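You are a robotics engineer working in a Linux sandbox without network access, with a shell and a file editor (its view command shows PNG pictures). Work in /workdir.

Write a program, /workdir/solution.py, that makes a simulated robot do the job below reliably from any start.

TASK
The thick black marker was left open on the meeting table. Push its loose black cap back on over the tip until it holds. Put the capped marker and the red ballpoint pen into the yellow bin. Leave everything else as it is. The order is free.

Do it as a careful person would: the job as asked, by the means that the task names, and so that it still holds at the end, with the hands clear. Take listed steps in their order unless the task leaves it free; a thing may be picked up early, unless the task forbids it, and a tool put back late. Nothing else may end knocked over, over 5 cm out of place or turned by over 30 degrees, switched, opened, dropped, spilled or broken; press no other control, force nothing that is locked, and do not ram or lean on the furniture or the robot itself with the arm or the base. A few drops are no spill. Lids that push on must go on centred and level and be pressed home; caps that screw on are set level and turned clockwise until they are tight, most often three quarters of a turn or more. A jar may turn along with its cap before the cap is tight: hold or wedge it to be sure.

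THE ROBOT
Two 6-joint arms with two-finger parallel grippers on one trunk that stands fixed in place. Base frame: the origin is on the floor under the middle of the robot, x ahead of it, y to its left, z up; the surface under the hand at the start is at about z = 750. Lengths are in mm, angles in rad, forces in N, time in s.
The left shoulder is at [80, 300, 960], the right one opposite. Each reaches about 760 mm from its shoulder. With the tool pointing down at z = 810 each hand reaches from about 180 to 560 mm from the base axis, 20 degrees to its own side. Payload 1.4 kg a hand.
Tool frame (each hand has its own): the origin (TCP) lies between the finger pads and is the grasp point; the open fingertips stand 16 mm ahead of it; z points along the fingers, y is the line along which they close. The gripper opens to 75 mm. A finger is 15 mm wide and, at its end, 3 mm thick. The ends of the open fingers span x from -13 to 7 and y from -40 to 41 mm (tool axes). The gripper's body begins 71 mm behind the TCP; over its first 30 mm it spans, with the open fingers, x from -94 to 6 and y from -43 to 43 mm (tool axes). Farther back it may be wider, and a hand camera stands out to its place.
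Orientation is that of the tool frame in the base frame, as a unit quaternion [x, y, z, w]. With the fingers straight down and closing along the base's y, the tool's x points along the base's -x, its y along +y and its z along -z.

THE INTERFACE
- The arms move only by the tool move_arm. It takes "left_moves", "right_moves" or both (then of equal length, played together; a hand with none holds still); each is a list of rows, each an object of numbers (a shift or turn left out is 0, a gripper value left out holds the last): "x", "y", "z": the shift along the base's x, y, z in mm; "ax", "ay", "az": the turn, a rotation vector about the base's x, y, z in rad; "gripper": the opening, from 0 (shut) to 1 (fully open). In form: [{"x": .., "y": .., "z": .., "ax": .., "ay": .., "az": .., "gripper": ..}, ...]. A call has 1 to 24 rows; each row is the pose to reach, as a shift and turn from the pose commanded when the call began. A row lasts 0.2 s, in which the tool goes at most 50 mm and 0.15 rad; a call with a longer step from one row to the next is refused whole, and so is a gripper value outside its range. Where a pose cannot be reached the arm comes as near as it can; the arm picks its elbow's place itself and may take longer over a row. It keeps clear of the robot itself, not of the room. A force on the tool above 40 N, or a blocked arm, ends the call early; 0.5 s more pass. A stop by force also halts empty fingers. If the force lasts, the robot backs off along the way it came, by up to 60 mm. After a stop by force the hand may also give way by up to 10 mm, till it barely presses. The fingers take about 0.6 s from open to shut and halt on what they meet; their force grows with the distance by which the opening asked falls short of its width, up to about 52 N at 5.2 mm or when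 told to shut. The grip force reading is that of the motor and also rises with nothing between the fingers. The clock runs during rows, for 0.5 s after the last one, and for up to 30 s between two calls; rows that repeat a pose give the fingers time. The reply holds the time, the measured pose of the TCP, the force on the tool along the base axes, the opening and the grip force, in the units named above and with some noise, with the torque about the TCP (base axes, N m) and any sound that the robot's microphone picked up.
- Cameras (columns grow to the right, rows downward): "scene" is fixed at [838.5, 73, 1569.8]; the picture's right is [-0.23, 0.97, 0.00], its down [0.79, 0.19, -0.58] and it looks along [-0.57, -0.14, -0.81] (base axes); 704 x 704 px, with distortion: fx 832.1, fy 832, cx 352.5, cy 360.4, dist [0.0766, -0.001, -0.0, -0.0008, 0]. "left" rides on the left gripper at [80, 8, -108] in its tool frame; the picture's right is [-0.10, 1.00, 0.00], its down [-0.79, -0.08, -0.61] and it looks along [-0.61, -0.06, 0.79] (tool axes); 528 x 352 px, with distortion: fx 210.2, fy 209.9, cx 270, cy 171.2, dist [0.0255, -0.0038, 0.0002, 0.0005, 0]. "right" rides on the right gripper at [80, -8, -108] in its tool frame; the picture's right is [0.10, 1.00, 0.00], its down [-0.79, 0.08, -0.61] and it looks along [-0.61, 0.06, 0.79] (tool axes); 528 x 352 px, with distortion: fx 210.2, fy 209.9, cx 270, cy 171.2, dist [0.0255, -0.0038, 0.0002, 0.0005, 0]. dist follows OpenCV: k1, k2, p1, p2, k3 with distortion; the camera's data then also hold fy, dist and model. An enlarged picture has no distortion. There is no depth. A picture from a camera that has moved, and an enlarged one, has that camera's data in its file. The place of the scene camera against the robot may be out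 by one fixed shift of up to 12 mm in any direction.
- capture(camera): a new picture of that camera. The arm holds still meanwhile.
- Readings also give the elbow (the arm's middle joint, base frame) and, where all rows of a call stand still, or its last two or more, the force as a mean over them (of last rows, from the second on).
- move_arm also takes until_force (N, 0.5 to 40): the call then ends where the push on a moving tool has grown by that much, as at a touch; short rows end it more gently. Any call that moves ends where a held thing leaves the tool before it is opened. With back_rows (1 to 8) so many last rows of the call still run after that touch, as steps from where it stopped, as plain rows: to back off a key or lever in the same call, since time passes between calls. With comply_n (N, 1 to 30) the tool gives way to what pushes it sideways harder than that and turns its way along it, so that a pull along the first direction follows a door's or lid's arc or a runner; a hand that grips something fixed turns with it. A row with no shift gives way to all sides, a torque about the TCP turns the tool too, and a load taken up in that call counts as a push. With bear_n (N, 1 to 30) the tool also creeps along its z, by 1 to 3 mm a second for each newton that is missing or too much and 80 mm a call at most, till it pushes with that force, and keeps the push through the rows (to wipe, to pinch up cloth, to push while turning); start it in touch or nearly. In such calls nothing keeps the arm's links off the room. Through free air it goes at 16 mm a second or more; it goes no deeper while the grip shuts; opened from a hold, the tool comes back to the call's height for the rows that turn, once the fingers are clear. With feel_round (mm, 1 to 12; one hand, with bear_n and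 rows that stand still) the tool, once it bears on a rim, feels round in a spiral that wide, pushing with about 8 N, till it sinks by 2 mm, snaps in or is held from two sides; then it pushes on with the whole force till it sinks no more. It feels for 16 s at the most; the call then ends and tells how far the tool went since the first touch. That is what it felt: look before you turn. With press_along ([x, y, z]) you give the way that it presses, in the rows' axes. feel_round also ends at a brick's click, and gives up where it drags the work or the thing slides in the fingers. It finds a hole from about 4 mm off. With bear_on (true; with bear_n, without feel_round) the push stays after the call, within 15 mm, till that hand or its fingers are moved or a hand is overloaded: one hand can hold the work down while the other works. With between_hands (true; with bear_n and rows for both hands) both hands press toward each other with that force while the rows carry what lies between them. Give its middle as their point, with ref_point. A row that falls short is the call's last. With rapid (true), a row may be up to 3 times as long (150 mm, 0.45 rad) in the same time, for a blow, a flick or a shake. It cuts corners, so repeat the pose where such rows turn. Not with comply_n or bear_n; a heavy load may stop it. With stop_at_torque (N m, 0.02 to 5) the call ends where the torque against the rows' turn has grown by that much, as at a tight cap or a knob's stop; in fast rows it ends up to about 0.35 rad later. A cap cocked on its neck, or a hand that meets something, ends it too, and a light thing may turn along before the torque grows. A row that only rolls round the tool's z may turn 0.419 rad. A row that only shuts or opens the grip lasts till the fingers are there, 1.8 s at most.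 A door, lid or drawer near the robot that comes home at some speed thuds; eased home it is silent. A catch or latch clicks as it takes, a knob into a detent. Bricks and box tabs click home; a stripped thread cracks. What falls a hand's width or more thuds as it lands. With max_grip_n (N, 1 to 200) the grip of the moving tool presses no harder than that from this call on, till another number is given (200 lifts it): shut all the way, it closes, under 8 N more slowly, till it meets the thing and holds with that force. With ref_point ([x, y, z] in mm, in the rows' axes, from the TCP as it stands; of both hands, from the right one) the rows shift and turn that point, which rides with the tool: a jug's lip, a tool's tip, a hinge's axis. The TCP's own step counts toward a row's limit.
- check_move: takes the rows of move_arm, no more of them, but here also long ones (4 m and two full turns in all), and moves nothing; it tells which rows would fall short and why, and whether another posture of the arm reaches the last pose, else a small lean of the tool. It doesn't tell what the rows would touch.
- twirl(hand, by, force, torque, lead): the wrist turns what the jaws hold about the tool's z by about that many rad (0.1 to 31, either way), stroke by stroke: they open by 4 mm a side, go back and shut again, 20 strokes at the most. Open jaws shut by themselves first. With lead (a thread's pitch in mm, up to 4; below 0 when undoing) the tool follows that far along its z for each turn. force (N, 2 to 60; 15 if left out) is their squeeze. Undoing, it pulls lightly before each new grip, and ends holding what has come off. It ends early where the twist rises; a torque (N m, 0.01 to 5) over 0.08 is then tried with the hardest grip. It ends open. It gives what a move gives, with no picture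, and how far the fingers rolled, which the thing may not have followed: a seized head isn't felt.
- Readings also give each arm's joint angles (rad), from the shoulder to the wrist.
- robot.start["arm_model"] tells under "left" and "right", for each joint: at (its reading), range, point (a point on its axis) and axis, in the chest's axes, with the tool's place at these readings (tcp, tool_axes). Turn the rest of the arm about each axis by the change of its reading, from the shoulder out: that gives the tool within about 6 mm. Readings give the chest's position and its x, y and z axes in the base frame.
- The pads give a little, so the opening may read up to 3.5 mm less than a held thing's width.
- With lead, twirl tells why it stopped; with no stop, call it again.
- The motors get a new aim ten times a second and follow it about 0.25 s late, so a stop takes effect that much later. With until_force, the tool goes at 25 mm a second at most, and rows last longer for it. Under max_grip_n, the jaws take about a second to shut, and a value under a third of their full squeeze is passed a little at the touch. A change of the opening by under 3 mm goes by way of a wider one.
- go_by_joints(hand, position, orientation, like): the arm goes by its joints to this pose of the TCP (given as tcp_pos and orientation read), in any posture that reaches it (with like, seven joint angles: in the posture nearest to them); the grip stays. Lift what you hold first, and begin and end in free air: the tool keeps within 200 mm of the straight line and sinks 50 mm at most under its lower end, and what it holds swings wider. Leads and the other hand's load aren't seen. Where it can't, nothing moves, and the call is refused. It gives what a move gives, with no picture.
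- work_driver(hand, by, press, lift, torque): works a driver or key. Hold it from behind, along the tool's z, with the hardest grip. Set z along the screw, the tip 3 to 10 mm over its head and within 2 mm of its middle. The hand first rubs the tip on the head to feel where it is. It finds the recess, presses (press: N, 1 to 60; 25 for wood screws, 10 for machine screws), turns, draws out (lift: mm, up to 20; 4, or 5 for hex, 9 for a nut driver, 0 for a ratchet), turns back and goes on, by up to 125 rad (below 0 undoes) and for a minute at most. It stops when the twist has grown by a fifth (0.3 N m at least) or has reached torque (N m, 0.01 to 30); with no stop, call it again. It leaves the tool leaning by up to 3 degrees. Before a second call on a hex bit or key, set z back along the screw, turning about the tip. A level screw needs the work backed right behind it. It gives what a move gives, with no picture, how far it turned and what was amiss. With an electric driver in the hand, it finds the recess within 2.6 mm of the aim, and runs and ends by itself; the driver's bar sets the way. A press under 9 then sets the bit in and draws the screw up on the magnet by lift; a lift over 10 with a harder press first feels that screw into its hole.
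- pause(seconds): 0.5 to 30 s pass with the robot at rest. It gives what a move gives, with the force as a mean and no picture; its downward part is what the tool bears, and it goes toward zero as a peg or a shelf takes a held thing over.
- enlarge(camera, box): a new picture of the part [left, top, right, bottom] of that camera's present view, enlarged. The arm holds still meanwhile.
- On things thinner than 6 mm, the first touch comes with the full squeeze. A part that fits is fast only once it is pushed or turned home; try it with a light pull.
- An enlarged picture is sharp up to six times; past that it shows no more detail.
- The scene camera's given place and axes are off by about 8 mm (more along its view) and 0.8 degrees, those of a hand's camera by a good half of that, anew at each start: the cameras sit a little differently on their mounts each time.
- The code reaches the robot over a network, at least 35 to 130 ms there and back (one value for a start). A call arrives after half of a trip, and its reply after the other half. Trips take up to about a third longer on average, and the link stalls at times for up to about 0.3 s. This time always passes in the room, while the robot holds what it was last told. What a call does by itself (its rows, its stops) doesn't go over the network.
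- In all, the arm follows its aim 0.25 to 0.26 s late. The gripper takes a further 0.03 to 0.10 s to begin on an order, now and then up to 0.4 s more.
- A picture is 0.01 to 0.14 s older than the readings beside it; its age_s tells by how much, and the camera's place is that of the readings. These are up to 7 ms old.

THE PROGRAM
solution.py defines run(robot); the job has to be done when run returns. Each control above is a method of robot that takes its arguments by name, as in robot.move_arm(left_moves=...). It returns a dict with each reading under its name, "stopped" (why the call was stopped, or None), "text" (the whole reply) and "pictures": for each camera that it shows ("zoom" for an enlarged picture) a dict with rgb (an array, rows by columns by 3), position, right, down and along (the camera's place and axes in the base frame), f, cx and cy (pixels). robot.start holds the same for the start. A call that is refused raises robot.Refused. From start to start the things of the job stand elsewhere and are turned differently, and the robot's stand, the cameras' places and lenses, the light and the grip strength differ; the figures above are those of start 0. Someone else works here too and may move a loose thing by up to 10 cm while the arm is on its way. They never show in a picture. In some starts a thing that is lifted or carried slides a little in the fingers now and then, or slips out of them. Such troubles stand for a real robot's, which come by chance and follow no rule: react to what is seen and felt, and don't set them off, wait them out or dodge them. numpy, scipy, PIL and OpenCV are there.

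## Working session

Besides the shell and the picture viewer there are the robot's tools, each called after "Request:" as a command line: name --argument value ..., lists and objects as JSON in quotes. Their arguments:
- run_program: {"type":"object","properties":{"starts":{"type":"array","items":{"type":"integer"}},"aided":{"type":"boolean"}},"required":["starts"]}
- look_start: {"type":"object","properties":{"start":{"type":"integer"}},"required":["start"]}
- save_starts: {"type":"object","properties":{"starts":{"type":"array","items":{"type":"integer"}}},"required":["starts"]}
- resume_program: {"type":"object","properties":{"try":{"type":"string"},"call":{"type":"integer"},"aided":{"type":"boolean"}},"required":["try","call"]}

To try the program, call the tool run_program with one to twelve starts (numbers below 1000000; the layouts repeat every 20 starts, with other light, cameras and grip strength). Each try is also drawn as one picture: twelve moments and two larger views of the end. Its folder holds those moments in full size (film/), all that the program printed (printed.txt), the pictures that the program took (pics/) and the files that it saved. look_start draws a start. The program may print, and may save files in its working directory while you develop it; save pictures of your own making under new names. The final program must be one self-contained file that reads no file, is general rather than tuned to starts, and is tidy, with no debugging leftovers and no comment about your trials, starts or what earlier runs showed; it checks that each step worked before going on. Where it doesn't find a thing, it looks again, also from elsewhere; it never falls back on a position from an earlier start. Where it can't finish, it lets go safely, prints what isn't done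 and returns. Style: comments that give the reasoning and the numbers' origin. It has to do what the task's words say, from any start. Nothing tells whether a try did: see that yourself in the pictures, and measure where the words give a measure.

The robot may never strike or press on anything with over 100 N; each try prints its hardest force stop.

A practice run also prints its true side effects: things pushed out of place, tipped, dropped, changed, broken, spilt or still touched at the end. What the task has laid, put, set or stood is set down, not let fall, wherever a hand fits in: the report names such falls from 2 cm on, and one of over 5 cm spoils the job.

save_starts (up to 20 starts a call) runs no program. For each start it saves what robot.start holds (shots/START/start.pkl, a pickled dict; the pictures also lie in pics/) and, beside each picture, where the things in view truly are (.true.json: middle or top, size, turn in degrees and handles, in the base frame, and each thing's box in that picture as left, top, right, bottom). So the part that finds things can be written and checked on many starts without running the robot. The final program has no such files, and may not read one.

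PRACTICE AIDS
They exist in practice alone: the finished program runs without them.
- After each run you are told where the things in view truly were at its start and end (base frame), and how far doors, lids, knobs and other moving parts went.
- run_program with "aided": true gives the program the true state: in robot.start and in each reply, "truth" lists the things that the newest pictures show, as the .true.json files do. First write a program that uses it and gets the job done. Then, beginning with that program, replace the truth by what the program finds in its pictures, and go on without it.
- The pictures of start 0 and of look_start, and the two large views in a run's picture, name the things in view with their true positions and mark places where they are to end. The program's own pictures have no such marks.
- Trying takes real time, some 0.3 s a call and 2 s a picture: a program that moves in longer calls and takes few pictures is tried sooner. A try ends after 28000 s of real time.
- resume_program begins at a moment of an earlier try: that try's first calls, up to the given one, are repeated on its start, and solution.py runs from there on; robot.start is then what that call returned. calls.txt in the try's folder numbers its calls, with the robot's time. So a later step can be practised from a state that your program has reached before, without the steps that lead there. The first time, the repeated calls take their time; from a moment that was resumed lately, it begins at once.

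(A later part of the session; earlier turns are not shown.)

```bash
cd /workdir && cat src/35_search.py src/50_rig.py
```

```text
# ---------------------------------------------------------------- finding things on the table

UPRIGHT = pose_along((0, 0, 0), -Z, X).R  # the cap on its mouth
WORK_AREA = (150, 700), (-520, 520)  # x and y within which an arm can pick a thing up


def resting(shape, x, y, heading, standing=False, ground=TABLE):
    """The pose of a shape that lies, or stands, on the table."""
    height = ground + (MOUTH if standing else shape.radius)
    return Pose(np.stack(np.broadcast_arrays(x, y, height), -1),
                turn_about(Z, heading) @ (UPRIGHT if standing else np.eye(3)))


def is_standing(pose):
    return abs(pose.axis[2]) > 0.7


def fit_on_table(view, shape, guess, slack, swing, coarse, tries=3, tilt=(0, 0)):
    """Fit a shape near its guessed pose, within slack mm and swing rad. The result's pose is the level one.

    tilt is the camera's tilt against its reading, if an earlier fit has shown it.
    """
    def level_pose(v):
        return Pose(guess.p + v[:3], turn(v[3] * Z) @ guess.R)

    def place(v):  # to a camera that is tilted against its reading, the table seems tilted
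        return level_pose(v).turned(turn((v[4], v[5], 0)), view.pivot)

    reach = max(abs(shape.ends[0]), 20) if shape.radius else 120
    # From close by, a long thing's length in the picture depends much on the hand's height.
    heights = span(8, 4) if view.position[2] - TABLE < 200 and reach > 30 else [0]
    shifts = lattice(span(slack, coarse), span(slack, coarse), heights, span(swing, 1.5 * coarse / reach), [0], [0])
    # A hand's height reads up to 7 mm off.
    sigma = [2 * slack, 2 * slack, 4, max(2 * swing, 1e-3), view.tilt, view.tilt]
    looks = [shape] if shape is not CAP else [CAP, SHINY_CAP] if is_standing(guess) else LYING_CAPS
    found = best_fit(fit(view, shape.colour, lambda pose: outline(view, look, pose, reach / 40 + 0.5), place,
                         np.r_[0, 0, 0, 0, tilt], sigma, shifts, coarse, tries) for look in looks)
    if found:
        found.seeming, found.pose, found.tilt = found.pose, level_pose(found.values), found.values[4:]
    return found


def right_colour(view, shape, found):
    """A shadow or the red pen can have a black thing's outline, but not its colour."""
    if shape is PEN:
        return True
    body = view.project(found.seeming(lattice(np.linspace(*shape.ends, 16)[1:-1], span(4, 4), span(4, 4))))
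    body = body[view.shows(body)]
    if len(body) == 0 or sample(view.layer("red", 1.0), body).mean() > 0.25:
        return False
    # The darkest third of the cap is at least three times darker than the table; twice is asked for.
    brightness = view.layer("black", 1.0)
    darker = np.median(brightness[view.free > 0, 0]) - np.percentile(sample(brightness, body)[:, 0], 33)
    return shape is not CAP or darker > np.log(2.1)


def rod_merits(view, shape, poses):
    """A quick test of many poses of a round thing: does it stand out along both sides and at both ends?"""
    sight = unit(poses.p - view.position)
    side = unit(np.cross(poses.axis, sight))[:, None]
    ahead = np.cross(sight[:, None], side)  # the way its axis runs in the picture
    cos = np.abs((poses.axis * sight).sum(-1))[:, None, None]
    low, high = shape.ends
    stations = np.r_[-59, np.linspace(2, high - 22, 5)] if shape.rings else np.linspace(low + 6, high - 6, 6)
    blur = 1.3 * view.scale(np.median(poses.p, 0))

    def test(inside, *outsides):
        inside, outsides = view.project(inside), [view.project(o) for o in outsides]
        strength = np.min([view.contrast(shape.colour, inside, o, blur) for o in outsides], 0)
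        shown = np.all([view.shows(uv) for uv in [inside] + outsides], 0)
        return np.where(shown, np.tanh(strength / 0.4), 0.3).mean(1)

    middle = poses(stations[:, None] * X)
    merit = test(middle, middle + side * (shape.radius + 5), middle - side * (shape.radius + 5))
    beyond = ahead * np.sign((ahead[:, 0] * poses.axis).sum(-1))[:, None, None] * (6 + shape.radius * cos)
    ends = test(poses([(low + 5) * X, (high - 7) * X]), poses([low * X, high * X]) + beyond * [[-1], [1]])
    if shape.rings:  # the white label between the black parts
        return 0.45 * merit + 0.2 * ends + 0.35 * test(poses([-59 * X, 3 * X]), poses([-42 * X, -12 * X]),
                                                       poses([-34 * X, -22 * X]))
    return 0.6 * merit + 0.4 * ends


def spot(view, shape, near=None):
    """All that looks like this shape on the table (within near = (place, mm), if given), the best first."""
    image = view.layer(shape.colour, 1.0)
    image = -image[..., 0] if shape.colour == "black" else image
    size = int(30 * view.f[0] / (view.position[2] - TABLE)) | 1  # only what is narrower than this is of interest
    image = cv2.morphologyEx(image, cv2.MORPH_TOPHAT, np.ones((size, size), np.uint8))
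    pixels = np.argwhere((image > 0.3) & (view.free > 0))[:, ::-1]
    guesses = []
    for standing in (False, True) if shape is CAP else (False,):
        height = resting(shape, 0, 0, 0, standing, view.ground).p[2]
        seeds = np.unique(np.rint(view.on_plane(pixels, height)[:, :2] / 3.5) * 3.5, axis=0)
        seeds = seeds[np.all([(seeds[:, i] > lo) & (seeds[:, i] < hi) for i, (lo, hi) in enumerate(WORK_AREA)], 0)]
        if near is not None:
            seeds = seeds[np.linalg.norm(seeds - near[0][:2], axis=1) < near[1]]
        if not len(seeds):
            continue
        seeds = seeds[::len(seeds) // 4000 + 1]
        headings = [0.0] if standing else np.arange(12) * np.pi / 12 if shape is CAP else np.arange(60) * np.pi / 30
        # A seed on the marker is taken as the middle of its black barrel.
        tried = [resting(shape, *seeds.T, h, standing, view.ground) * Pose(-15 * X * bool(shape.rings))
                 for h in headings]
        merits = np.array([rod_merits(view, shape, poses) for poses in tried])
        for _ in range(3):
            h, k = np.unravel_index(merits.argmax(), merits.shape)
            if merits[h, k] < 0.5:
                break
            guesses.append((merits[h, k], tried[h][k]))
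            merits[:, np.linalg.norm(seeds - seeds[k], axis=1) < 0.6 * shape.ends[1] + 10] = 0
    found = []
    for merit, guess in guesses:
        coarse = max(2.0, 1.3 / view.scale(guess.p))
        swing = 0 if is_standing(guess) else 0.25 if shape is CAP else 0.06
        result = fit_on_table(view, shape, guess, 12 if swing < 0.2 else 6, swing, coarse, 1)
        if result and result.seen > 0.45 and right_colour(view, shape, result):
            result.score = (result.score + merit) / 2
            found.append(result)
    return sorted(found, key=lambda result: -result.score)


def fit_bin(view, guess, slack, tilt=(0, 0)):
    rough = fit_on_table(view, BIN, guess, slack, 0.1, slack / 5, tilt=tilt)
    found = rough and fit_on_table(view, BIN, rough.pose, 9, 0.04, 3.0, tilt=rough.tilt)
    return found if found and found.score > 0.6 and found.seen > 0.2 else None


def spot_bin(view, seen):
    """The poses that the bin may have, the best first: those whose shadow covers the yellow patch are fitted."""
    yellow = ((view.layer("yellow", 1.0) > 0.35) & (view.free > 0)).astype(np.uint8)
    yellow = cv2.morphologyEx(yellow, cv2.MORPH_OPEN, np.ones((7, 7), np.uint8))  # pencils are too thin
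    pixels = np.argwhere(yellow)[::7, ::-1]
    if len(pixels) < 200:
        return []
    middle = np.median(view.on_plane(pixels, TABLE + 55), 0)
    patch, free = yellow[::4, ::4] > 0, view.free[::4, ::4] > 0
    corners = np.vstack(BIN.parts)

    def overlaps(places):
        out = []
        for uv in view.project(resting(BIN, *places.T)(corners)) / 4:
            shadow = np.zeros(patch.shape, np.uint8)
            cv2.fillConvexPoly(shadow, cv2.convexHull(np.rint(np.clip(uv, -2000, 2000)).astype(np.int32)), 1)
            shadow = (shadow > 0) & free
            out.append((shadow & patch).sum() / (shadow | patch).sum())
        return np.array(out)

    places = lattice(middle[0] + span(75, 25), middle[1] + span(75, 25), np.arange(24) * np.pi / 12)
    first = places[overlaps(places).argmax()]
    fits = []
    for quarter in range(4):  # turned by a quarter or a half, the bin looks much the same
        place = first + [0, 0, quarter * np.pi / 2]
        for step in (12, 5):
            places = place + lattice(span(2 * step, step), span(2 * step, step), span(step / 60, step / 120))
            place = places[overlaps(places).argmax()]
        found = fit_on_table(view, BIN, resting(BIN, *place), 10, 0.05, 5.0, 1)
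        if found and found.seen > seen and found.score > 0.6:
            fits.append(found)
    return [found.pose for found in sorted(fits, key=lambda found: -found.score)]


def spot_clutter(view):
    """Places on the table where something small lies: what differs from the median of its surroundings."""
    size = int(40 * view.f[0] / (view.position[2] - TABLE)) | 1
    picture = cv2.GaussianBlur(view.rgb, (0, 0), 1.0)
    ground = cv2.medianBlur(picture.astype(np.uint8), size).astype(np.float32)
    odd = np.abs(np.log((picture + 10) / (ground + 10))).max(2) > 0.4
    yellow = cv2.morphologyEx((view.layer("yellow", 1.0) > 0.2).astype(np.uint8), cv2.MORPH_OPEN, np.ones((7, 7)))
    pixels = np.argwhere(odd & (view.free > 0) & (cv2.dilate(yellow, np.ones((11, 11))) == 0))[:, ::-1]
    places = np.unique(np.rint(view.on_plane(pixels, TABLE + 4) / 10) * 10, axis=0)
    return places[np.all([(places[:, i] > lo) & (places[:, i] < hi) for i, (lo, hi) in enumerate(WORK_AREA)], 0)]


# ---------------------------------------------------------------- moving and looking

OPEN = 75.0  # the gripper's full opening
STRIDE, SWING = 30.0, 0.1  # the longest shift and turn in a row
CARRY = 45.0  # nothing loose on the table, but the bin, is higher than the standing cap
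AMPLE = 25.0  # clearance (mm) that covers the errors of a hand's reading and of what it has seen
ENOUGH = 8.0  # the least clearance that a hand is sent into, once its own camera has seen the place


class Setback(Exception):
    """A step has not worked; the job takes stock and tries again."""


Route = collections.namedtuple("Route", "cost way room rise draw bulge")


class Item:
    def __init__(self, name, shape):
        self.name, self.shape = name, shape
        self.pose = None  # where it was last seen or let go
        self.regrasps = 0  # how often it has been laid down to get a better hold
        self.failed = []  # the ways in which taking it up has not worked


class Hand:
    def __init__(self, name, start):
        self.name = name
        self.arm = Arm(start["arm_model"][name], np.array(start["chest position"]))
        self.item = None  # what it holds
        self.grasp = None  # the pose of that in tool axes
        self.trail = np.zeros(6)  # how far each joint's order is ahead of it
        self.tilt = np.eye(3)  # the turn from the hand's true bearing to its reading, as last seen
        self.read(start)
        self.home = self.pose
        mount = Rotation.from_matrix(np.array(CAMERA_AXES[name]).T).as_matrix()
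        self.mount = Pose(CAMERA_AT[name], mount)
        fingers = fit_camera_shift(View(start["pictures"][name], self.mount, np.zeros(3), 0.0), self.gap)
        if fingers and fingers.score > 0.7:
            self.mount = self.mount.shifted(-fingers.values)

    def read(self, reply):
        orientation = Rotation.from_quat(reply[self.name + "_orientation"]).as_matrix()
        self.pose = Pose(reply[self.name + "_tcp_pos"], orientation)
        self.gap = reply[self.name + "_finger_gap"]

    @property
    def held(self):
        return self.pose * self.grasp

    @property
    def load(self):
        return (self.item.shape, self.grasp) if self.item else None

    def lead(self, poses):
        """The orders that make the arm follow these poses: a joint that turns back is led by its backlash."""
        joints = self.arm.solve(stack([self.pose] + poses))[0]
        before, orders = self.trail, []
        for pose, was, now in zip(poses, joints, joints[1:]):
            self.trail = np.clip(self.trail + now - was, -BACKLASH / 2, BACKLASH / 2)
            orders.append(pose * self.arm.forward(now).inverse() * self.arm.forward(now + self.trail - before))
        return orders

    def spare(self, tools):
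        """How far (rad) the joints stay from their limits, with the hand truly at these poses."""
        return self.arm.solve(tools.turned(self.tilt, tools.p))[1]

    def balls(self, tools, gap, load):
        """Centres and radii of the balls that cover load, hand and arm, and the joints' spare way."""
        balls = hand_balls(self.name, gap)
        if load:
            carried = thing_balls(load[0])
            balls = np.vstack([np.column_stack([load[1](carried[:, :3]), carried[:, 3]]), balls])
        _, spare, arm = self.arm.solve(tools)
        return np.concatenate([tools(balls[:, :3]), arm], -2), np.r_[balls[:, 3], ARM_RADII], spare


def line(a, b, step):
    """Poses from a to b. A row may go 50 mm and 0.15 rad, of which the backlash may take a third."""
    distance, angle = a.off(b)
    count = int(max(1, np.ceil(distance / min(step, STRIDE)), np.ceil(angle / SWING)))
    return [a.toward(b, k / count) for k in range(1, count + 1)]


def row(start, pose):
    values = np.r_[pose.p - start.p, turn_vector(pose.R @ start.R.T)]
    return dict(zip(("x", "y", "z", "ax", "ay", "az"), values.tolist()))


class Rig:
    """The robot, with what is known of the room round it."""

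    def __init__(self, robot):
        self.robot = robot
        self.hands = [Hand(name, robot.start) for name in ("left", "right")]
        self.lenses = robot.start["pictures"]
        scene = self.lenses["scene"]
        self.scene = Pose(scene["position"], np.column_stack([scene[k] for k in ("right", "down", "along")]))
        self.bin = None
        self.heard = ""
        self.random = np.random.default_rng(0)  # so that a second try at something is not the same as the first

    def other(self, hand):
        return self.hands[hand is self.hands[0]]

    def note(self, reply):
        self.heard += "".join(text for text in reply["text"].splitlines() if text.startswith("heard"))
        for hand in self.hands:
            hand.read(reply)

    def move(self, hand, rows, **options):
        """Play rows, and check that they ran to their end and that all that was held still is."""
        reply = self.robot.move_arm(**{hand.name + "_moves": rows}, **options)
        self.note(reply)
        if reply["stopped"] and any(each.item for each in self.hands):
            self.note(self.robot.pause(seconds=0.5))  # fingers that have lost their load need time to shut
        for each in self.hands:
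            if each.item and each.gap < each.item.shape.radius:
                item, each.item.pose, each.item = each.item, each.held, None
                raise Setback(f"the {item.name} slipped out of the {each.name} hand")
        if reply["stopped"]:
            raise Setback(f"the {hand.name} arm was stopped: {reply['stopped']}")

    def send(self, hand, way, step=STRIDE, gap=None):
        """Follow a list of poses. Rows count from the reading, so what the soft arm lags is made up next time."""
        while way:
            poses = [hand.pose]
            for pose in way:
                poses += line(poses[-1], pose, step)
            now, way = poses[1:24], poses[24:]
            rows = [row(hand.pose, pose) for pose in hand.lead(now if way else now + now[-1:])]  # a row to come to rest
            if gap is not None:
                rows[0]["gripper"] = gap / OPEN
            self.move(hand, rows)
            distance, angle = hand.pose.off(now[-1])
            if distance > 35 or angle > 0.25:  # several times what the soft joints account for
                raise Setback(f"the {hand.name} arm does not get where it is sent")

    def settle(self, hand, goal, within=1.5, step=15.0, tries=3):
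        """Go straight to a pose; the joints' friction leaves errors that take a correction or two."""
        for _ in range(tries):
            distance, angle = hand.pose.off(goal)
            if distance < within and angle < within / 80:
                break
            self.send(hand, [goal], step)

    def grip(self, hand, gap):
        self.move(hand, [{"gripper": min(gap / OPEN, 1.0)}] * 2)

    def shut(self, hand):
        """Softly first, so that a round thing settles between the pads rather than shooting out; then firmly."""
        for force in (5, 200):
            self.move(hand, [{"gripper": 0.0}] * 2, max_grip_n=force)

    def room(self, hand, tools, gap, load=None, low=False, other=None):
        """The least clearance (mm) at poses of the tool; 0.1 rad before a joint's limit counts as 10 mm.

        With low, the hand is at work: it may enter the bin, and fingertips and load may meet the table.
        other is the other hand's (centres, radii), if that is not to be taken as parked.
        """
        centres, radii, spare = hand.balls(tools, gap, load)
        height = centres[..., 2] - TABLE + (15 if low else AMPLE - CARRY)
        if low:
            height[..., :8 + 7 * bool(load)] = np.inf
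        gaps = np.minimum(height, box_distance(centres, COLUMN))
        gaps[..., :-8] = np.minimum(gaps, box_distance(centres, PLATE))[..., :-8]  # the arm stands on the plate
        if self.bin:
            gaps = np.minimum(gaps, bin_distance(centres, self.bin, low))
        idle = self.other(hand)
        others, other_radii = idle.balls(idle.home, OPEN, None)[:2] if other is None else other
        if len(others):
            near = box_distance(centres, others) < radii + other_radii.max() + 2 * AMPLE
            gaps[near] = np.minimum(gaps[near], (cdist(centres[near], others) - other_radii).min(1, initial=np.inf))
        return np.minimum((gaps - radii).min(-1), 100 * spare)

    def travel(self, hand, goal, gap=None):
        """Go through free air: up if need be, over by the joints (so that the wrist turns the right way), down."""
        idle = self.other(hand)
        other = idle.balls(idle.pose, idle.gap, idle.load)[:2]

        def route(rise, draw, bulge=0.0):
            # An arm near full stretch can only rise if it also draws in toward its shoulder.
            top = max(hand.pose.p[2], goal.p[2]) + rise
            a, b = (end.shifted(max(top - end.p[2], 0) * (Z + draw * unit(across(hand.arm.points[0] - end.p, Z))))
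                    for end in (hand.pose, goal))
            first, last = hand.arm.solve(stack([a, b]))[0]
            share = np.linspace(0, 1, 60)[:, None]
            over = hand.arm.forward(first + share * (last - first) + 4 * share * (1 - share) * bulge)
            way = stack([hand.pose.toward(a, k / 8) for k in range(8)] + [over[k] for k in range(60)]
                        + [b.toward(goal, k / 8) for k in range(1, 9)])
            room = self.room(hand, way, max(hand.gap, gap or 0), hand.load, other=other)
            length = np.linalg.norm(np.diff(way.p, axis=0), axis=1).sum()
            return Route((np.maximum(AMPLE + 5 - room, 0) ** 2).sum() + 0.8 * length, way, room, rise, draw, bulge)

        plain = [route(-100, 0)] + [route(rise, draw) for rise in (0, 30, 60, 100, 150) for draw in (0, 0.8)]
        best = min(plain, key=lambda each: each.cost)
        for k in range(150):  # detours: each one strays at random from the best so far
            if best.room.min() >= min(AMPLE - 10, best.room[0] - 2, best.room[-1] - 2):
                break
            stray = self.random.normal(0, (1.0, 0.3)[k % 2], 8)
            detour = route(best.rise + 40 * stray[0], best.draw + 0.5 * stray[1], best.bulge + 0.25 * stray[2:])
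            best = min(best, detour, key=lambda each: each.cost)
        if best.room.min() < min(0, best.room[0]) - 2:
            raise Setback(f"the {hand.name} hand has no free way")
        way = best.way
        stops = [hand.pose]  # as few as keep to the route
        for k in range(1, len(way.p) - 1):
            distance, angle = stops[-1].off(way[k + 1])
            if distance > STRIDE or angle > SWING:
                stops.append(way[k])
        self.send(hand, stops[1:] + [goal], gap=gap)

    def park(self, hand):
        if hand.pose.off(hand.home)[0] > 20:
            self.travel(hand, hand.home)

    def touch_down(self, hand, goal):
        """Lower the hand till fingertips or load meet the ground, which is expected at goal."""
        above, pushed = goal.shifted(10 * Z), 0.0
        for _ in range(3):
            before = hand.pose.p[2]
            self.settle(hand, above, within=2.5, step=20.0, tries=1)
            short = hand.pose.p[2] - above.p[2]
            pushed += short
            if short > 10 and before - hand.pose.p[2] < 4:  # no headway, 20 mm over the ground
                self.send(hand, [hand.pose.shifted((pushed + 10) * Z)], 15.0)
                raise Setback(f"the {hand.name} hand meets something on its way down")
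        # A stop on force would be fooled by the joints' friction; a bearing push allows for it.
        self.move(hand, [{"z": 0}] * 8, bear_n=3, press_along=[0, 0, -1])

    def lift_off(self, hand, out):
        """Leave the ground by the shift out; straight up at first, or the fingertips drag the light bin."""
        start = hand.pose
        for _ in range(5):  # the push and the joints' friction swallow the first 10 to 30 mm of an order to rise
            if hand.pose.p[2] < start.p[2] + 4:
                self.send(hand, [hand.pose.shifted(8 * Z)], 4.0)
        self.send(hand, [start.shifted(4 * Z + 0.25 * out), start.shifted(out)], 22.0)

    def look(self, hand=None, at=None, margin=0.0):
        """A picture of a hand's camera, or else the scene's, enlarged round the points at if these are given.

        What the robot itself covers is left out.
        """
        name = hand.name if hand else "scene"
        # The scene camera is given as off by 0.8 degrees, a hand by 2 to 6.
        camera = (hand.pose * hand.mount, hand.pose.p, 0.04) if hand else (self.scene, self.scene.p, 0.01)
        zoom = None if at is None else View(self.lenses[name], *camera).frame(at, margin)
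        if zoom is None:
            view = View(self.robot.capture(camera=name)["pictures"][name], *camera)
        else:
            view = View(self.robot.enlarge(camera=name, box=zoom)["pictures"]["zoom"], *camera)
        if hand:
            view.hide([hand.pose(part) for part in hand_parts(hand.gap)], 1.0)
        return view

    def look_at_table(self, hand=None, at=None, margin=0.0):
        """As look, but with all of the robot and its loads left out."""
        view = self.look(hand, at, margin)
        view.hide([PLATE, COLUMN], 12)
        for each in self.hands:
            if each is not hand:
                view.hide([each.pose(part) for part in hand_parts(each.gap)], 12)
                centres, radii, _ = each.balls(each.pose, each.gap, each.load)
                view.hide_balls(centres, radii + 12)
            elif each.item:
                view.hide([each.held(part) for part in each.item.shape.parts + each.item.shape.blank], 4)
        return view

    def refit_grasp(self, hand, view):
        """See how a thing lies in the fingers; they let it slide and swing only in their own plane."""
        pad = hand.pose(PAD)
        pivot = pad - across(pad - hand.held.p, hand.held.axis)
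        # The wider search must do clearly better: the cap's clip, which its outline lacks, can pass for a swing.
        best, margin = None, 0.15 if hand.item.shape is CAP else 0.05
        for along, aside, swing in ((3, 1.5, 0.03), (24, 8, 0.4)):
            found = fit_in_air(view, hand.item.shape, hand.held, hand.pose.R[:, 1], pivot,
                               (along, 1, aside, swing, 0.02), 1.5)
            if found and found.seen > 0.1 and found.score > (best.score + margin if best else 0.5):
                best = found
            if best and best.score + margin > 0.95:
                break
        if best:
            hand.grasp = hand.pose.inverse() * best.pose
        return best is not None

    def check_grasp(self, hand):
        return self.refit_grasp(hand, self.look(hand, hand.held(np.outer(hand.item.shape.ends, X)), 30))
```

```bash
cd /workdir && cat src/30_vision.py; cat dev/build.sh; cat dev/e9.py; cat dev/e10.py
```

```text
# ---------------------------------------------------------------- pictures

NEAR = 15.0  # a camera sees nothing nearer than this


def sample(image, uv):
    """Bilinear values of a picture at any array of pixel places."""
    flat = uv.reshape(-1, 2).astype(np.float32)
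    flat = np.pad(flat, ((0, -len(flat) % 1024), (0, 0))).reshape(-1, 1024, 2)
    out = cv2.remap(image, flat, None, cv2.INTER_LINEAR, borderMode=cv2.BORDER_REPLICATE)
    count = uv.size // 2
    return out.reshape(flat.shape[0] * 1024, -1)[:count].reshape(uv.shape[:-1] + (-1,))


class View:
    """A picture with the pose of its camera, which may be off by about tilt rad round a pivot."""

    def __init__(self, picture, camera, pivot, tilt):
        self.rgb = np.asarray(picture["rgb"], np.float32)
        self.position, self.axes, self.pivot, self.tilt = camera.p, camera.R.T, pivot, tilt
        self.f = np.array([picture["f"], picture.get("fy", picture["f"])], float)
        self.centre = np.array([picture["cx"], picture["cy"]], float)
        self.k = np.array(picture.get("dist", (0, 0))[:2], float)
        self.free = np.ones(self.rgb.shape[:2], np.uint8)  # pixels that nothing known hides
        self.free[[0, 1, -2, -1]] = self.free[:, [0, 1, -2, -1]] = 0
        self.layers = {}
        self.ground = TABLE  # the height of what the things in it lie on

    def depth(self, points):
        return (points - self.position) @ self.axes[2]

    def distort(self, xy):
        r2 = np.minimum((xy ** 2).sum(-1, keepdims=True), 3.0)  # the lens model ends outside the picture
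        return self.centre + self.f * xy * (1 + self.k[0] * r2 + self.k[1] * r2 ** 2)

    def project(self, points):
        q = (np.asarray(points, float) - self.position) @ self.axes.T
        return self.distort(q[..., :2] / np.maximum(q[..., 2:], NEAR))

    def rays(self, uv):
        xy = seen = (np.asarray(uv, float) - self.centre) / self.f
        for _ in range(5):
            r2 = (xy ** 2).sum(-1, keepdims=True)
            xy = seen / (1 + self.k[0] * r2 + self.k[1] * r2 ** 2)
        return unit(xy @ self.axes[:2] + self.axes[2])

    def on_plane(self, uv, z):
        d = self.rays(uv)
        return self.position + d * (z - self.position[2]) / np.minimum(d[..., 2:], -1e-3)

    def scale(self, point):
        """Pixels per mm at a point."""
        return self.f[0] / max(self.depth(point), 30.0)

    def frame(self, points, margin):
        """A box of the picture's own shape round these points and margin mm more, or None if it gains little."""
        size = np.array(self.free.shape[::-1])
        uv = np.clip(self.project(points), 0, size)
        share = max((np.ptp(uv, axis=0) + 2 * margin * self.scale(points.mean(0))) / size)
        half = size * max(share, 1 / 5) / 2  # enlarging stays sharp up to six times
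        middle = np.clip((uv.min(0) + uv.max(0)) / 2, half, size - half)
        return [int(v) for v in np.r_[middle - half, middle + half]] if share < 0.85 else None

    def hide(self, parts, margin):
        """Leave out the pixels that these convex parts cover, and margin mm round them."""
        for part in parts:
            q = (part - self.position) @ self.axes.T
            q = (q[:, None] + margin * box((-1, 1), (-1, 1), (0,))).reshape(-1, 3)
            a, b = q[q[:, 2] > NEAR, None], q[q[:, 2] <= NEAR]  # cut off what lies behind the camera
            q = np.vstack([a[:, 0], (a + (b - a) * (a[..., 2:] - NEAR) / (a - b)[..., 2:]).reshape(-1, 3)])
            if len(q):
                uv = np.rint(self.distort(q[:, :2] / q[:, 2:])).astype(np.int32)
                cv2.fillConvexPoly(self.free, cv2.convexHull(uv), 0)

    def hide_balls(self, centres, radii):
        for centre, radius, uv in zip(centres, radii, self.project(centres)):
            if self.depth(centre) > radius:
                cv2.circle(self.free, tuple(int(v) for v in uv), int(radius * self.scale(centre)), 0, -1)

    def shows(self, uv):
        h, w = self.free.shape
        return self.free[np.clip(np.rint(uv[..., 1]), 0, h - 1).astype(int),
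                         np.clip(np.rint(uv[..., 0]), 0, w - 1).astype(int)] > 0

    def layer(self, colour, blur):
        """Ratios and logarithms of the colours, which the light changes little."""
        key = colour, max(0.5, round(blur * 2) / 2)
        if key not in self.layers:
            r, g, b = cv2.split(cv2.GaussianBlur(self.rgb, (0, 0), key[1]))
            if colour == "black":  # brightness, and two hues for where the black plastic shines
                image = cv2.merge([np.log(np.maximum(np.maximum(r, g), b) + 8),
                                   1.5 * np.log((g + 20) / (r + 20)), 0.7 * np.log((b + 20) / (g + 20))])
            elif colour == "red":
                image = np.maximum(2 * (r - g) / (r + g + b + 20), 0)
            else:
                image = np.maximum(3 * (np.minimum(r, 1.3 * g) - b) / (r + g + b + 20) - 0.3, 0)
            self.layers[key] = image
        return self.layers[key]

    def contrast(self, colour, inside, outside, blur):
        """How much the pairs of pixels look like a thing of that colour before something else."""
        image = self.layer(colour, blur)
        d = sample(image, outside) - sample(image, inside)
        if colour != "black":
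            return np.maximum(-d[..., 0], 0)
        brighter = np.maximum(d[..., 0], -0.25 * d[..., 0])
        return np.sqrt(brighter ** 2 + d[..., 1] ** 2 + d[..., 2] ** 2)

    def edge(self, colour, uv, normal, reach):
        return self.contrast(colour, uv - reach * normal, uv + reach * normal, reach / 1.5)


def outline(view, shape, pose, spacing):
    """Points (own axes) about spacing mm apart on a shape's outline, and their outward normals in the picture."""
    parts = shape.parts + shape.blank
    pixels = [view.project(pose(part)) for part in parts]
    hulls = [cv2.convexHull(uv.astype(np.float32), returnPoints=False).ravel() for uv in pixels]
    sides = []
    for uv, hull in zip(pixels, hulls):
        d = np.roll(uv[hull], -1, axis=0) - uv[hull]
        sides.append((uv[hull], unit(np.column_stack([d[:, 1], -d[:, 0]])), np.linalg.norm(d, axis=1)))
    step = spacing * view.scale(pose.p)
    # Only its ends tell where along itself a slender thing lies, so they get more points.
    lengthwise = unit(np.diff(view.project(pose([-X, X])), axis=0)[0])
    stress = np.ptp(shape.ends) / (4 * shape.radius) if shape.radius else 0.0
    points, normals = [], []
    for i, part in enumerate(shape.parts):
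        corners, (_, normal, length) = part[hulls[i]], sides[i]
        length = length * (1 + stress * (normal @ lengthwise) ** 4)
        total = np.r_[0, np.cumsum(length)]
        at = np.arange(step / 2, total[-1], max(step, total[-1] / 400))
        k = np.minimum(np.searchsorted(total, at) - 1, len(length) - 1)
        share = ((at - total[k]) / np.maximum(length[k], 1e-9))[:, None]
        P = corners[k] + share * (np.roll(corners, -1, axis=0)[k] - corners[k])
        probe = view.project(pose(P)) + 0.3 * step * normal[k]
        keep = view.depth(pose(P)) > 20
        for j, (start, n, _) in enumerate(sides):
            if j != i:
                keep &= (probe @ n.T - (start * n).sum(1)).max(1) > 0
        points.append(P[keep])
        normals.append(normal[k][keep])
    facing = pose.inverse()(view.position)
    for x, way in shape.rings:
        a = np.arctan2(facing[2], facing[1]) + span(0.7, spacing / shape.radius / 2)
        P = np.column_stack([np.full(len(a), x), shape.radius * np.cos(a), shape.radius * np.sin(a)])
        points.append(P)
        normals.append(unit(view.project(pose(P + way * X)) - view.project(pose(P))))
    return np.vstack(points), np.vstack(normals)


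class Fit:
    """A shape laid over a picture: score is the mean strength of its outline (0 to 1), seen the share in view."""

    def __init__(self, values, pose, score, seen):
        self.values, self.pose, self.score, self.seen = values, pose, score, seen


def best_fit(fits):
    return max(filter(None, fits), key=lambda found: found.score, default=None)


def fit(view, colour, trace, place, start, sigma, shifts, coarse, tries=3):
    """Find the values for which an outline lies best on the picture's edges.

    place(values) gives the pose and trace(pose) the outline; sigma tells how far each value may stray
    from start. The shifts from start are tried first, with edges blurred to coarse mm. The best few are
    then drawn to the nearest edges by least squares, searching ever closer round the outline.
    """
    start, sigma = np.array(start, float), np.array(sigma, float)
    nudge = np.minimum(sigma, 1.0) * 1e-2
    scale = view.scale(place(start).p)
    fine = max(1.3, 0.12 * coarse * scale)

    def slopes(values, points):
        here = place(values)(points)
        return here, np.array([(place(values + d)(points) - here) / d.sum() for d in np.diag(nudge)])

    def rate(uv, normals, reach):
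        shown = view.shows(uv)
        strength = np.tanh(view.edge(colour, uv, normals, reach) / 0.35) * shown
        return strength.sum(-1) / np.maximum(shown.sum(-1), 1), shown.mean(-1)

    points, normals = trace(place(start))
    if len(points) < 8:
        return None
    few = slice(None, None, max(1, len(points) // 90))
    here, slope = slopes(start, points[few])
    score, seen = rate(view.project(here + np.tensordot(shifts, slope, 1)), normals[few], max(1.3, coarse * scale))
    # What is hidden counts as a weak edge, so that a sliver in view cannot win.
    merit = score * seen + 0.3 * (1 - seen) - 0.01 * ((shifts / sigma) ** 2).sum(1)
    best, best_merit = None, -np.inf
    for _ in range(tries):
        top = merit.argmax()
        if merit[top] == -np.inf:
            break
        values = start + shifts[top]
        merit[np.abs(np.tensordot(shifts - shifts[top], slope[:, ::6], 1)).max((1, 2)) < 2.5 * coarse] = -np.inf
        for search in np.array([1.5, 1.0, 0.7, 0.5, 0.35, 0.25]) * coarse * scale + 1.0:
            points, normals = trace(place(values))
            here, lean = slopes(values, points)
            uv = view.project(here)
            along = np.linspace(-search, search, 17)
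            strength = view.edge(colour, uv[:, None] + along[:, None] * normals[:, None], normals[:, None],
                                 max(fine, search / 4))
            peak = np.clip((strength * np.exp(-0.35 * (along / search) ** 2)).argmax(1), 1, 15)
            a, b, c = (strength[np.arange(len(uv)), peak + d] for d in (-1, 0, 1))
            miss = along[peak] + np.clip((c - a) / np.maximum(4 * b - 2 * a - 2 * c, 1e-6), -1, 1) * search / 8
            trust = np.tanh(b / 0.35) ** 2 * view.shows(uv)
            J = ((view.project(here + lean * nudge[:, None, None]) - uv) * normals).sum(-1).T / nudge
            change = np.zeros(len(start))
            for _ in range(4):
                # Neighbouring points err alike, so each counts as if it were some pixels unsure.
                weight = trust / (1 + ((miss - J @ change) / (0.35 * search)) ** 2) ** 2 / (1.5 * fine) ** 2
                change = np.linalg.solve((J.T * weight) @ J + np.diag(sigma ** -2),
                                         J.T @ (weight * miss) - (values - start) / sigma ** 2)
            values = values + change
        pose = place(values)
        points, normals = trace(pose)
        # Shiny plastic mirrors the table along its rim, so the verdict looks some way to either side.
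        score, seen = rate(view.project(pose(points)), normals, max(1.5 * fine, 0.8 * scale))
        total = score * seen + 0.3 * (1 - seen) - 0.01 * (((values - start) / sigma) ** 2).sum()
        if total > best_merit:
            best, best_merit = Fit(values, pose, float(score), float(seen)), total
    return best


def fit_camera_shift(view, gap):
    """How far the fingers lie from where a hand's camera (view in tool axes) expects them."""
    points, ahead = [], []
    for side in (-1, 1):
        corners = finger_points(FINGER_EDGE, gap, side)[::side]
        for a, b in zip(corners[:-1], corners[1:]):
            for share in np.linspace(0.1, 0.9, 8):
                points.append(a + share * (b - a))
                ahead.append(points[-1] + 0.01 * (b - a))
    points, ahead = np.array(points), np.array(ahead)

    def trace(pose):
        d = view.project(pose(ahead)) - view.project(pose(points))
        return points, unit(np.column_stack([-d[:, 1], d[:, 0]]))

    # The mounts are given as off by about 4.5 mm; the search spans more than twice that.
    shifts = lattice(span(10, 1), span(10, 1), span(12, 3)) @ view.axes
    return fit(view, "black", trace, Pose, np.zeros(3), [6, 6, 6], shifts, 1.2)


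def fit_in_air(view, shape, guess, side, pivot, slack, coarse):
    """Fit a round thing near its guessed pose.

    slack holds how far it may be off: in mm along itself, toward side and square to both, then in rad
    about side and about that third direction. The turns go round pivot.
    """
    frame = pose_along(pivot, guess.axis, side).R

    def place(v):
        return guess.turned(turn(frame @ (0, v[3], v[4])), pivot).shifted(frame @ v[:3])

    # Only what moves the outline much in the picture needs to be searched.
    reach = np.abs(np.array(shape.ends) - (pivot - guess.p) @ guess.axis).max()
    sight = unit(pivot - view.position) @ frame
    shown = np.sqrt(1 - sight[[0, 1, 2, 2, 1]] ** 2) * [1, 1, 1, reach / 2, reach / 2]
    shifts = lattice(*[span(half, coarse / max(share, 0.1)) for half, share in zip(slack, shown)])
    return fit(view, shape.colour, lambda pose: outline(view, shape, pose, 1.0), place, np.zeros(5),
               np.maximum(slack, [1.5, 1.5, 1.5, 0.03, 0.03]), shifts, coarse)
cd /workdir; cat src/*.py > dev/sol.py
if [ "$1" = dev ]; then cat dev/sol.py dev/hooks.py $2 > solution.py; fi
if [ "$1" = final ]; then cp dev/sol.py solution.py; fi
def _experiment(robot):
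    job = Job(robot)
    rnd = np.random.default_rng(int(abs(robot.start["pictures"]["scene"]["position"][0]) * 10))
    while not job.attempt(job.find_bin): pass
    T = _STATE["truth"]; c = np.array(T["marker cap"]["centre"], float)
    def rod(dx, dy, hd, half, r): return np.array([c[0] + dx, c[1] + dy, 750 + r]) + np.outer(np.linspace(-half, half, 9), level(np.array(rad(hd)))), r
    rods = [(c[None], 9), rod(18, 202, -66, 68, 8), rod(73, -137, 19.5, 72, 5), rod(159, 269, 5, 90, 4)]
    true = resting(BIN, *T["parts bin"]["centre"][:2], rad(T["parts bin"]["yaw"]))
    best = None; want = rnd.uniform(22, 40)
    for _ in range(400):
        d = level(np.array(rnd.uniform(np.pi / 2, 3 * np.pi / 2))) * rnd.uniform(50, 100)
        ds = [(bin_distance(p, true.shifted(d), False) - r).min() for p, r in rods]
        m = -abs(ds[0] - want) - 0.1 * min(ds[1:3])
        if min(ds) > 20 and (best is None or m > best[0]): best = m, d, ds
    _, d, ds = best
    print("DRAG", d.round(), np.round(ds))
    ops = []
    for hand in job.hands:
        for p, hd in (((-10, 76, 104), 0), ((-10, -76, 104), 0), ((-108, 0, 104), np.pi / 2)):
            for flip in (0, np.pi):
                for lean in (0, -0.3, 0.3):
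                    tool = job.bin * Pose(p, hand_over(hd + flip, lean))
                    way = stack([tool, tool.shifted(d), tool.shifted(70 * Z), tool.shifted(d + 70 * Z)])
                    b = job.bin; job.bin = None; r = job.room(hand, way, 50).min(); job.bin = b
                    ops.append((min(r, 30) - 10 * abs(lean), hand, tool))
    r, hand, tool = max(ops, key=lambda o: o[0])
    job.go(hand, tool.shifted(70 * Z), 60); job.settle(hand, tool, 3); job.shut(hand)
    job.send(hand, [hand.pose.shifted(d / 2), hand.pose.shifted(d)], 10); job.grip(hand, 55)
    job.send(hand, [hand.pose.shifted(80 * Z)], 10)
    job.bin = job.bin.shifted(d); job.park(hand); robot.capture(camera="scene")
    t = _STATE["truth"]["parts bin"]; true = resting(BIN, *t["centre"][:2], rad(t["yaw"]))
    print("DRAGGED", t["centre"], t["yaw"], np.round([(bin_distance(p, true, False) - r).min() for p, r in rods]))
    job.bin = job.bin.shifted(-d)
    job.work()
_MAX = 450
def _experiment(robot):
    job = Job(robot)
    rnd = np.random.default_rng(int(abs(robot.start["pictures"]["scene"]["position"][0]) * 10))
    while not job.attempt(job.find_bin): pass
    global way_for_bin
    def tb():
        robot.capture(camera="scene"); t = _STATE["truth"]["parts bin"]; return np.r_[t["centre"], t["yaw"]]
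    a = rnd.uniform(0, 6.28)
    for k in range(4):
        d = DRAW * level(np.array(a + (0, 3.14, 1.57, 4.71)[k])); way_for_bin = lambda *_: d
        b = tb(); job.attempt(lambda: job.draw_bin_from(job.cap)); job.take_stock(); e = tb()
        print("ASKED", d.round(), "GOT", (e - b).round())
```

```bash
cd /workdir && ls -t dev | head -20; ls runs | wc -l; ls runs | tail -30; cat dev/hooks.py; cat dev/rp.py; ls shots | wc -l; nproc
```

```text
t54.py
sol.py
t53.py
e10.py
t52.py
hooks.py
t51.py
e9.py
dv.py
lint.py
e8.py
t50.py
t49b.py
t49.py
t48.py
t47.py
score.py
calls.py
t46.py
t45.py
193
030_start173
030_start174
030_start175
030_start176
030_start177
030_start178
030_start179
030_start180
030_start181
030_start182
031_start10
031_start16
031_start17
031_start19
032_start10
032_start17
032_start19
032_start2
032_start37
032_start39
033_start0
033_start10
033_start17
033_start19
033_start2
033_start30
033_start37
033_start39
033_start57
033_start59


# ================= dev hooks =================
import pickle as _pickle, time as _time, traceback as _tb, functools as _ft
_MAX = 400; _LOG = []; _STATE = dict(t=0.0, n=0, truth={}, pic=0)
def _pack(r):
    r = dict(r)
    if r.get("pictures"):
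        r["pictures"] = {k: {**v, "rgb": None} for k, v in r["pictures"].items()}
    return r
class _Rec:
    def __init__(s, robot):
        s.r = robot; s.start = robot.start; s.Refused = getattr(robot, "Refused", Exception); _LOG.append(("start", {}, _pack(robot.start))); s.see(robot.start)
    def see(s, o):
        if o.get("truth"): _STATE["truth"] = {**_STATE["truth"], **{t["name"]: t for t in o["truth"] if t["centre"][1] < 560}}
        _STATE["t"] = o.get("time", _STATE["t"])
    def __getattr__(s, name):
        def call(**kw):
            if _STATE["n"] >= _MAX: raise KeyboardInterrupt("call budget")
            o = getattr(s.r, name)(**kw); _LOG.append((name, kw, _pack(o))); _STATE["n"] += 1; s.see(o)
            extra = [l[:150] for l in o["text"].splitlines() if l.startswith("heard") or "out of reach" in l]
            if o.get("stopped") or extra: P("   !!", name, o.get("stopped"), extra)
            return o
        return call
_print = print; _F = None if "_REPLAY" in globals() else open("log.txt", "w")
def P(*a): _print("%3d %6.1f" % (_STATE["n"], _STATE["t"]), *a, flush=True, file=_F)
def print(*a, **k):
    P(*a)
    if _F: _print(_STATE["n"], *a, flush=True)
def _d(T):
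    if T is None: return "None"
    return "%s hd%d el%d" % (_v(T.p), np.degrees(heading_of(T.axis)), np.degrees(np.arcsin(np.clip(T.axis[2], -1, 1))))
def _v(p): return "[" + " ".join("%.1f" % x for x in p) + "]"
def _tool(T): return "%s hd%d lean%d" % (_v(T.p), np.degrees(heading_of(T.axis)), np.degrees(np.arccos(np.clip(-T.R[2, 2], -1, 1))))
def _arg(a):
    if isinstance(a, (Hand, Item)): return a.name
    if isinstance(a, Option): return "%s grasp %s lim %.0f" % (a.hand.name, _d(a.grasp), min(a.limit, 99))
    if isinstance(a, Pose): return _tool(a)
    if isinstance(a, np.ndarray): return str(a.round())
    if isinstance(a, (int, float)): return "%.1f" % a
    return "."
_TN = dict(pen="ballpoint pen", marker="permanent marker", cap="marker cap")
def _tr(name):
    t = _STATE["truth"].get(_TN.get(name, name))
    return "" if t is None else "TRUE %s yaw %s tilt %s" % (t["centre"], t.get("yaw"), t.get("tilt"))
def _wrap(cls, name, after=None, before=True):
    f = getattr(cls, name)
    @_ft.wraps(f)
    def g(s, *a, **k):
        if before: P(name, *[_arg(x) for x in a])
        r = f(s, *a, **k)
        if after: P("  ->", name, after(s, r, *a))
        return r
    setattr(cls, name, g)
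for _n in ("find", "pick", "lay_down", "put_away", "put_cap_on", "overlook", "recover"): _wrap(Job, _n)
_wrap(Job, "find_bin", lambda s, r: _d(s.bin) + " " + _tr("parts bin"))
_wrap(Job, "confirm", lambda s, r, h, it, g: "%s %s %s" % (r, _d(it.pose), _tr(it.name)), False)
_wrap(Job, "track", lambda s, r, h, it, sl, *a: "%.2f %s %s" % (r.score, _d(it.pose), _tr(it.name)), False)
_wrap(Job, "measure_bin", lambda s, r, h, gs, sl: "%s %s tilt %s %s" % (r, _d(s.bin), np.degrees(turn_vector(h.tilt)).round(1), _tr("parts bin")), False)
_wrap(Job, "let_go", lambda s, r, h, i: _tool(h.pose))
_wrap(Rig, "travel", lambda s, r, h, g, *a: "%s %s off %.1f" % (h.name, _tool(h.pose), h.pose.off(g)[0]), False)
_wrap(Rig, "touch_down", lambda s, r, h, g: "%s vs goal %s F %s" % (_tool(h.pose), (h.pose.p - g.p).round(1), _LOG[-1][2][h.name + "_contact_force"]), False)
_wrap(Rig, "grip", lambda s, r, h, g: "%s %.1f" % (h.name, h.gap), False)
_wrap(Rig, "shut", lambda s, r, h: "%s %.1f" % (h.name, h.gap), False)
_wrap(Rig, "check_grasp", lambda s, r, h: "%s %s grasp %s held %s %s" % (h.name, r, _d(h.grasp), _d(h.held), _tr(h.item.name)), False)
def _je(s, r, *a):
    g, aside, R = s.errors()
    return "%s gap %.1f miss %.1f angle %.1f ahead %.1f offset %s %s" % (r, g, np.linalg.norm(aside), np.degrees(np.linalg.norm(turn_vector(R))), s.ahead, s.offset.p.round(1), np.degrees(turn_vector(s.offset.R)).round(1))
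for _n in ("sight", "measure", "advance", "rock", "holds"): _wrap(Joining, _n, _je, False)
def _fw(name):
    f = globals()[name]
    def g(view, shape, *a, **k):
        _STATE["depth"] = _STATE.get("depth", 0) + 1
        try: r = f(view, shape, *a, **k)
        finally: _STATE["depth"] -= 1
        if _STATE["depth"] == 0:
            for x in (r[:3] if isinstance(r, list) else [r]):
                P("       ", name, shape.colour, shape.ends, None if x is None else "%.2f/%.2f %s v %s" % (x.score, x.seen, _d(x.pose), np.r_[x.values[:3], np.degrees(x.values[3:])].round(1)))
            if "_SHOW" in globals(): _SHOW(name, view, shape, r, a)
        return r
    globals()[name] = g
for _n in ("fit_on_table", "fit_in_air", "spot"): _fw(_n)
_pib = place_in_bin
def place_in_bin(rig, hand, item, grasp, others, rounds=14):
    r = _pib(rig, hand, item, grasp, others, rounds)
    if rounds > 6: P("   place_in_bin", hand.name, _d(rig.bin.inverse() * r[0]), "room %.1f" % r[1])
    return r
_run = run
def run(robot):
    t0 = _time.time(); c0 = _time.process_time()
    try: globals().get("_experiment", _run)(_Rec(robot))
    except KeyboardInterrupt: print('BUDGET')
    except BaseException: _tb.print_exc(file=__import__("sys").stdout)
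    finally:
        P("END real %.0f cpu %.0f" % (_time.time() - t0, _time.process_time() - c0))
        if "_REPLAY" not in globals(): _pickle.dump(_LOG, open("rec.pkl", "wb"))
def level(heading): return np.stack([np.cos(heading), np.sin(heading), 0.0 * heading], -1)
_wrap(Job, "draw_bin_from", lambda s, r, it: _d(s.bin) + " " + _tr("parts bin"))
_wrap(Rig, "lift_off", lambda s, r, h, o: _tool(h.pose))
_wfb = way_for_bin
def way_for_bin(*a):
    r = _wfb(*a); P("   way_for_bin", _v(r)); return r
"""Offline access to a recorded run: python rp.py RUN  (replay), or import and use Rec."""
import sys,glob,pickle,os,json
import numpy as np, cv2
class Refused(Exception): pass
class End(BaseException): pass
def rundir(run):
    if os.path.isdir('/workdir/runs/'+run): return '/workdir/runs/'+run
    return [d for d in sorted(glob.glob(f'/workdir/runs/{run}*'))][0]
class Rec:
    def __init__(s,run):
        s.dir=rundir(run); s.log=pickle.load(open(s.dir+'/rec.pkl','rb'))
        fs=sorted(glob.glob(s.dir+'/pics/*.png'),key=lambda f:int(os.path.basename(f).split('_')[0]))
        s.files={}
        first=[f for f in fs if os.path.basename(f).startswith('000_')]; rest=[f for f in fs if f not in first]
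        s.files[0]={os.path.basename(f)[4:-4]:f for f in first}; k=0
        for n,(name,kw,r) in enumerate(s.log):
            if n and r.get('pictures'):
                s.files[n]={}
                for c in r['pictures']:
                    if k<len(rest): s.files[n][c]=rest[k]
                    k+=1
    def reply(s,n):
        r=dict(s.log[n][2])
        if r.get('pictures'):
            r['pictures']={c:{**p,'rgb':np.ascontiguousarray(cv2.imread(s.files[n][c])[...,::-1])} for c,p in r['pictures'].items()}
        return r
class Fake:
    Refused=Refused
    def __init__(s,rec,stop=10**9): s.rec=rec; s.n=0; s.stop=stop; s.start=rec.reply(0)
    def __getattr__(s,name):
        def call(**kw):
            s.n+=1
            if s.n>=len(s.rec.log) or s.n>s.stop: raise End('end of record')
            was=s.rec.log[s.n][0]
            if was!=name:
                if {was,name}=={'capture','enlarge'}:
                    r=s.rec.reply(s.n); p=list(r['pictures'].values())[0]; r['pictures']={'zoom':p,kw['camera']:p}; return r
                raise End(f'diverged at {s.n}: recorded {was}, asked {name}')
            return s.rec.reply(s.n)
        return call
def replay(run,show=(),stop=None,src=None,cols=3,w=600):
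    rec=Rec(run); g={'__name__':'sol','_REPLAY':True}
    code=open(src or rec.dir+'/solution.py').read() if src!='new' else open('/workdir/dev/sol.py').read()+open('/workdir/dev/hooks.py').read()
    exec(compile(code,'sol','exec'),g); ims={}
    import dv
    def _SHOW(name,view,shape,r,args):
        n=g['_STATE']['n']
        if n not in show: return
        key=(n,id(view))
        if key not in ims:
            im=dv.G(view.rgb); im[view.free==0]=(im[view.free==0]*0.75+np.array([0,0,60])).astype(np.uint8)
            cv2.putText(im,str(n),(3,14),0,0.5,(255,255,0)); ims[key]=[im,view,[]]
        for x in (r[:3] if isinstance(r,list) else [r]):
            if x is not None: ims[key][2].append((x.score*min(1,x.seen*2),shape,getattr(x,'seeming',x.pose),name))
    g['_SHOW']=_SHOW
    g['run'](Fake(rec,stop or (max(show) if show else 10**9)))
    out=[]
    for im,view,fits in ims.values():
        best={}
        for f in sorted(fits,key=lambda f:f[0]): best[(f[1].ends,f[3]=='spot')]=f
        for _,shape,pose,name in best.values():
            P,nn=g['outline'](view,shape,pose,2.0); uv=view.project(pose(P))
            for u,ok in zip(uv,view.shows(uv)):
                if abs(u).max()<5000: cv2.circle(im,(int(round(u[0])),int(round(u[1]))),1,((255,128,0) if name=='spot' else (255,0,0)) if ok else (0,0,255),-1)
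        out.append(im)
    if out: dv.save(out,cols,w)
if __name__=='__main__':
    a=sys.argv[2:]; new='new' in a; a=[x for x in a if x!='new']; opt={k:int(v) for k,v in (x.split('=') for x in a if '=' in x)}
    replay(sys.argv[1],[int(x) for x in a if '=' not in x],src='new' if new else None,**opt)
20
2
```

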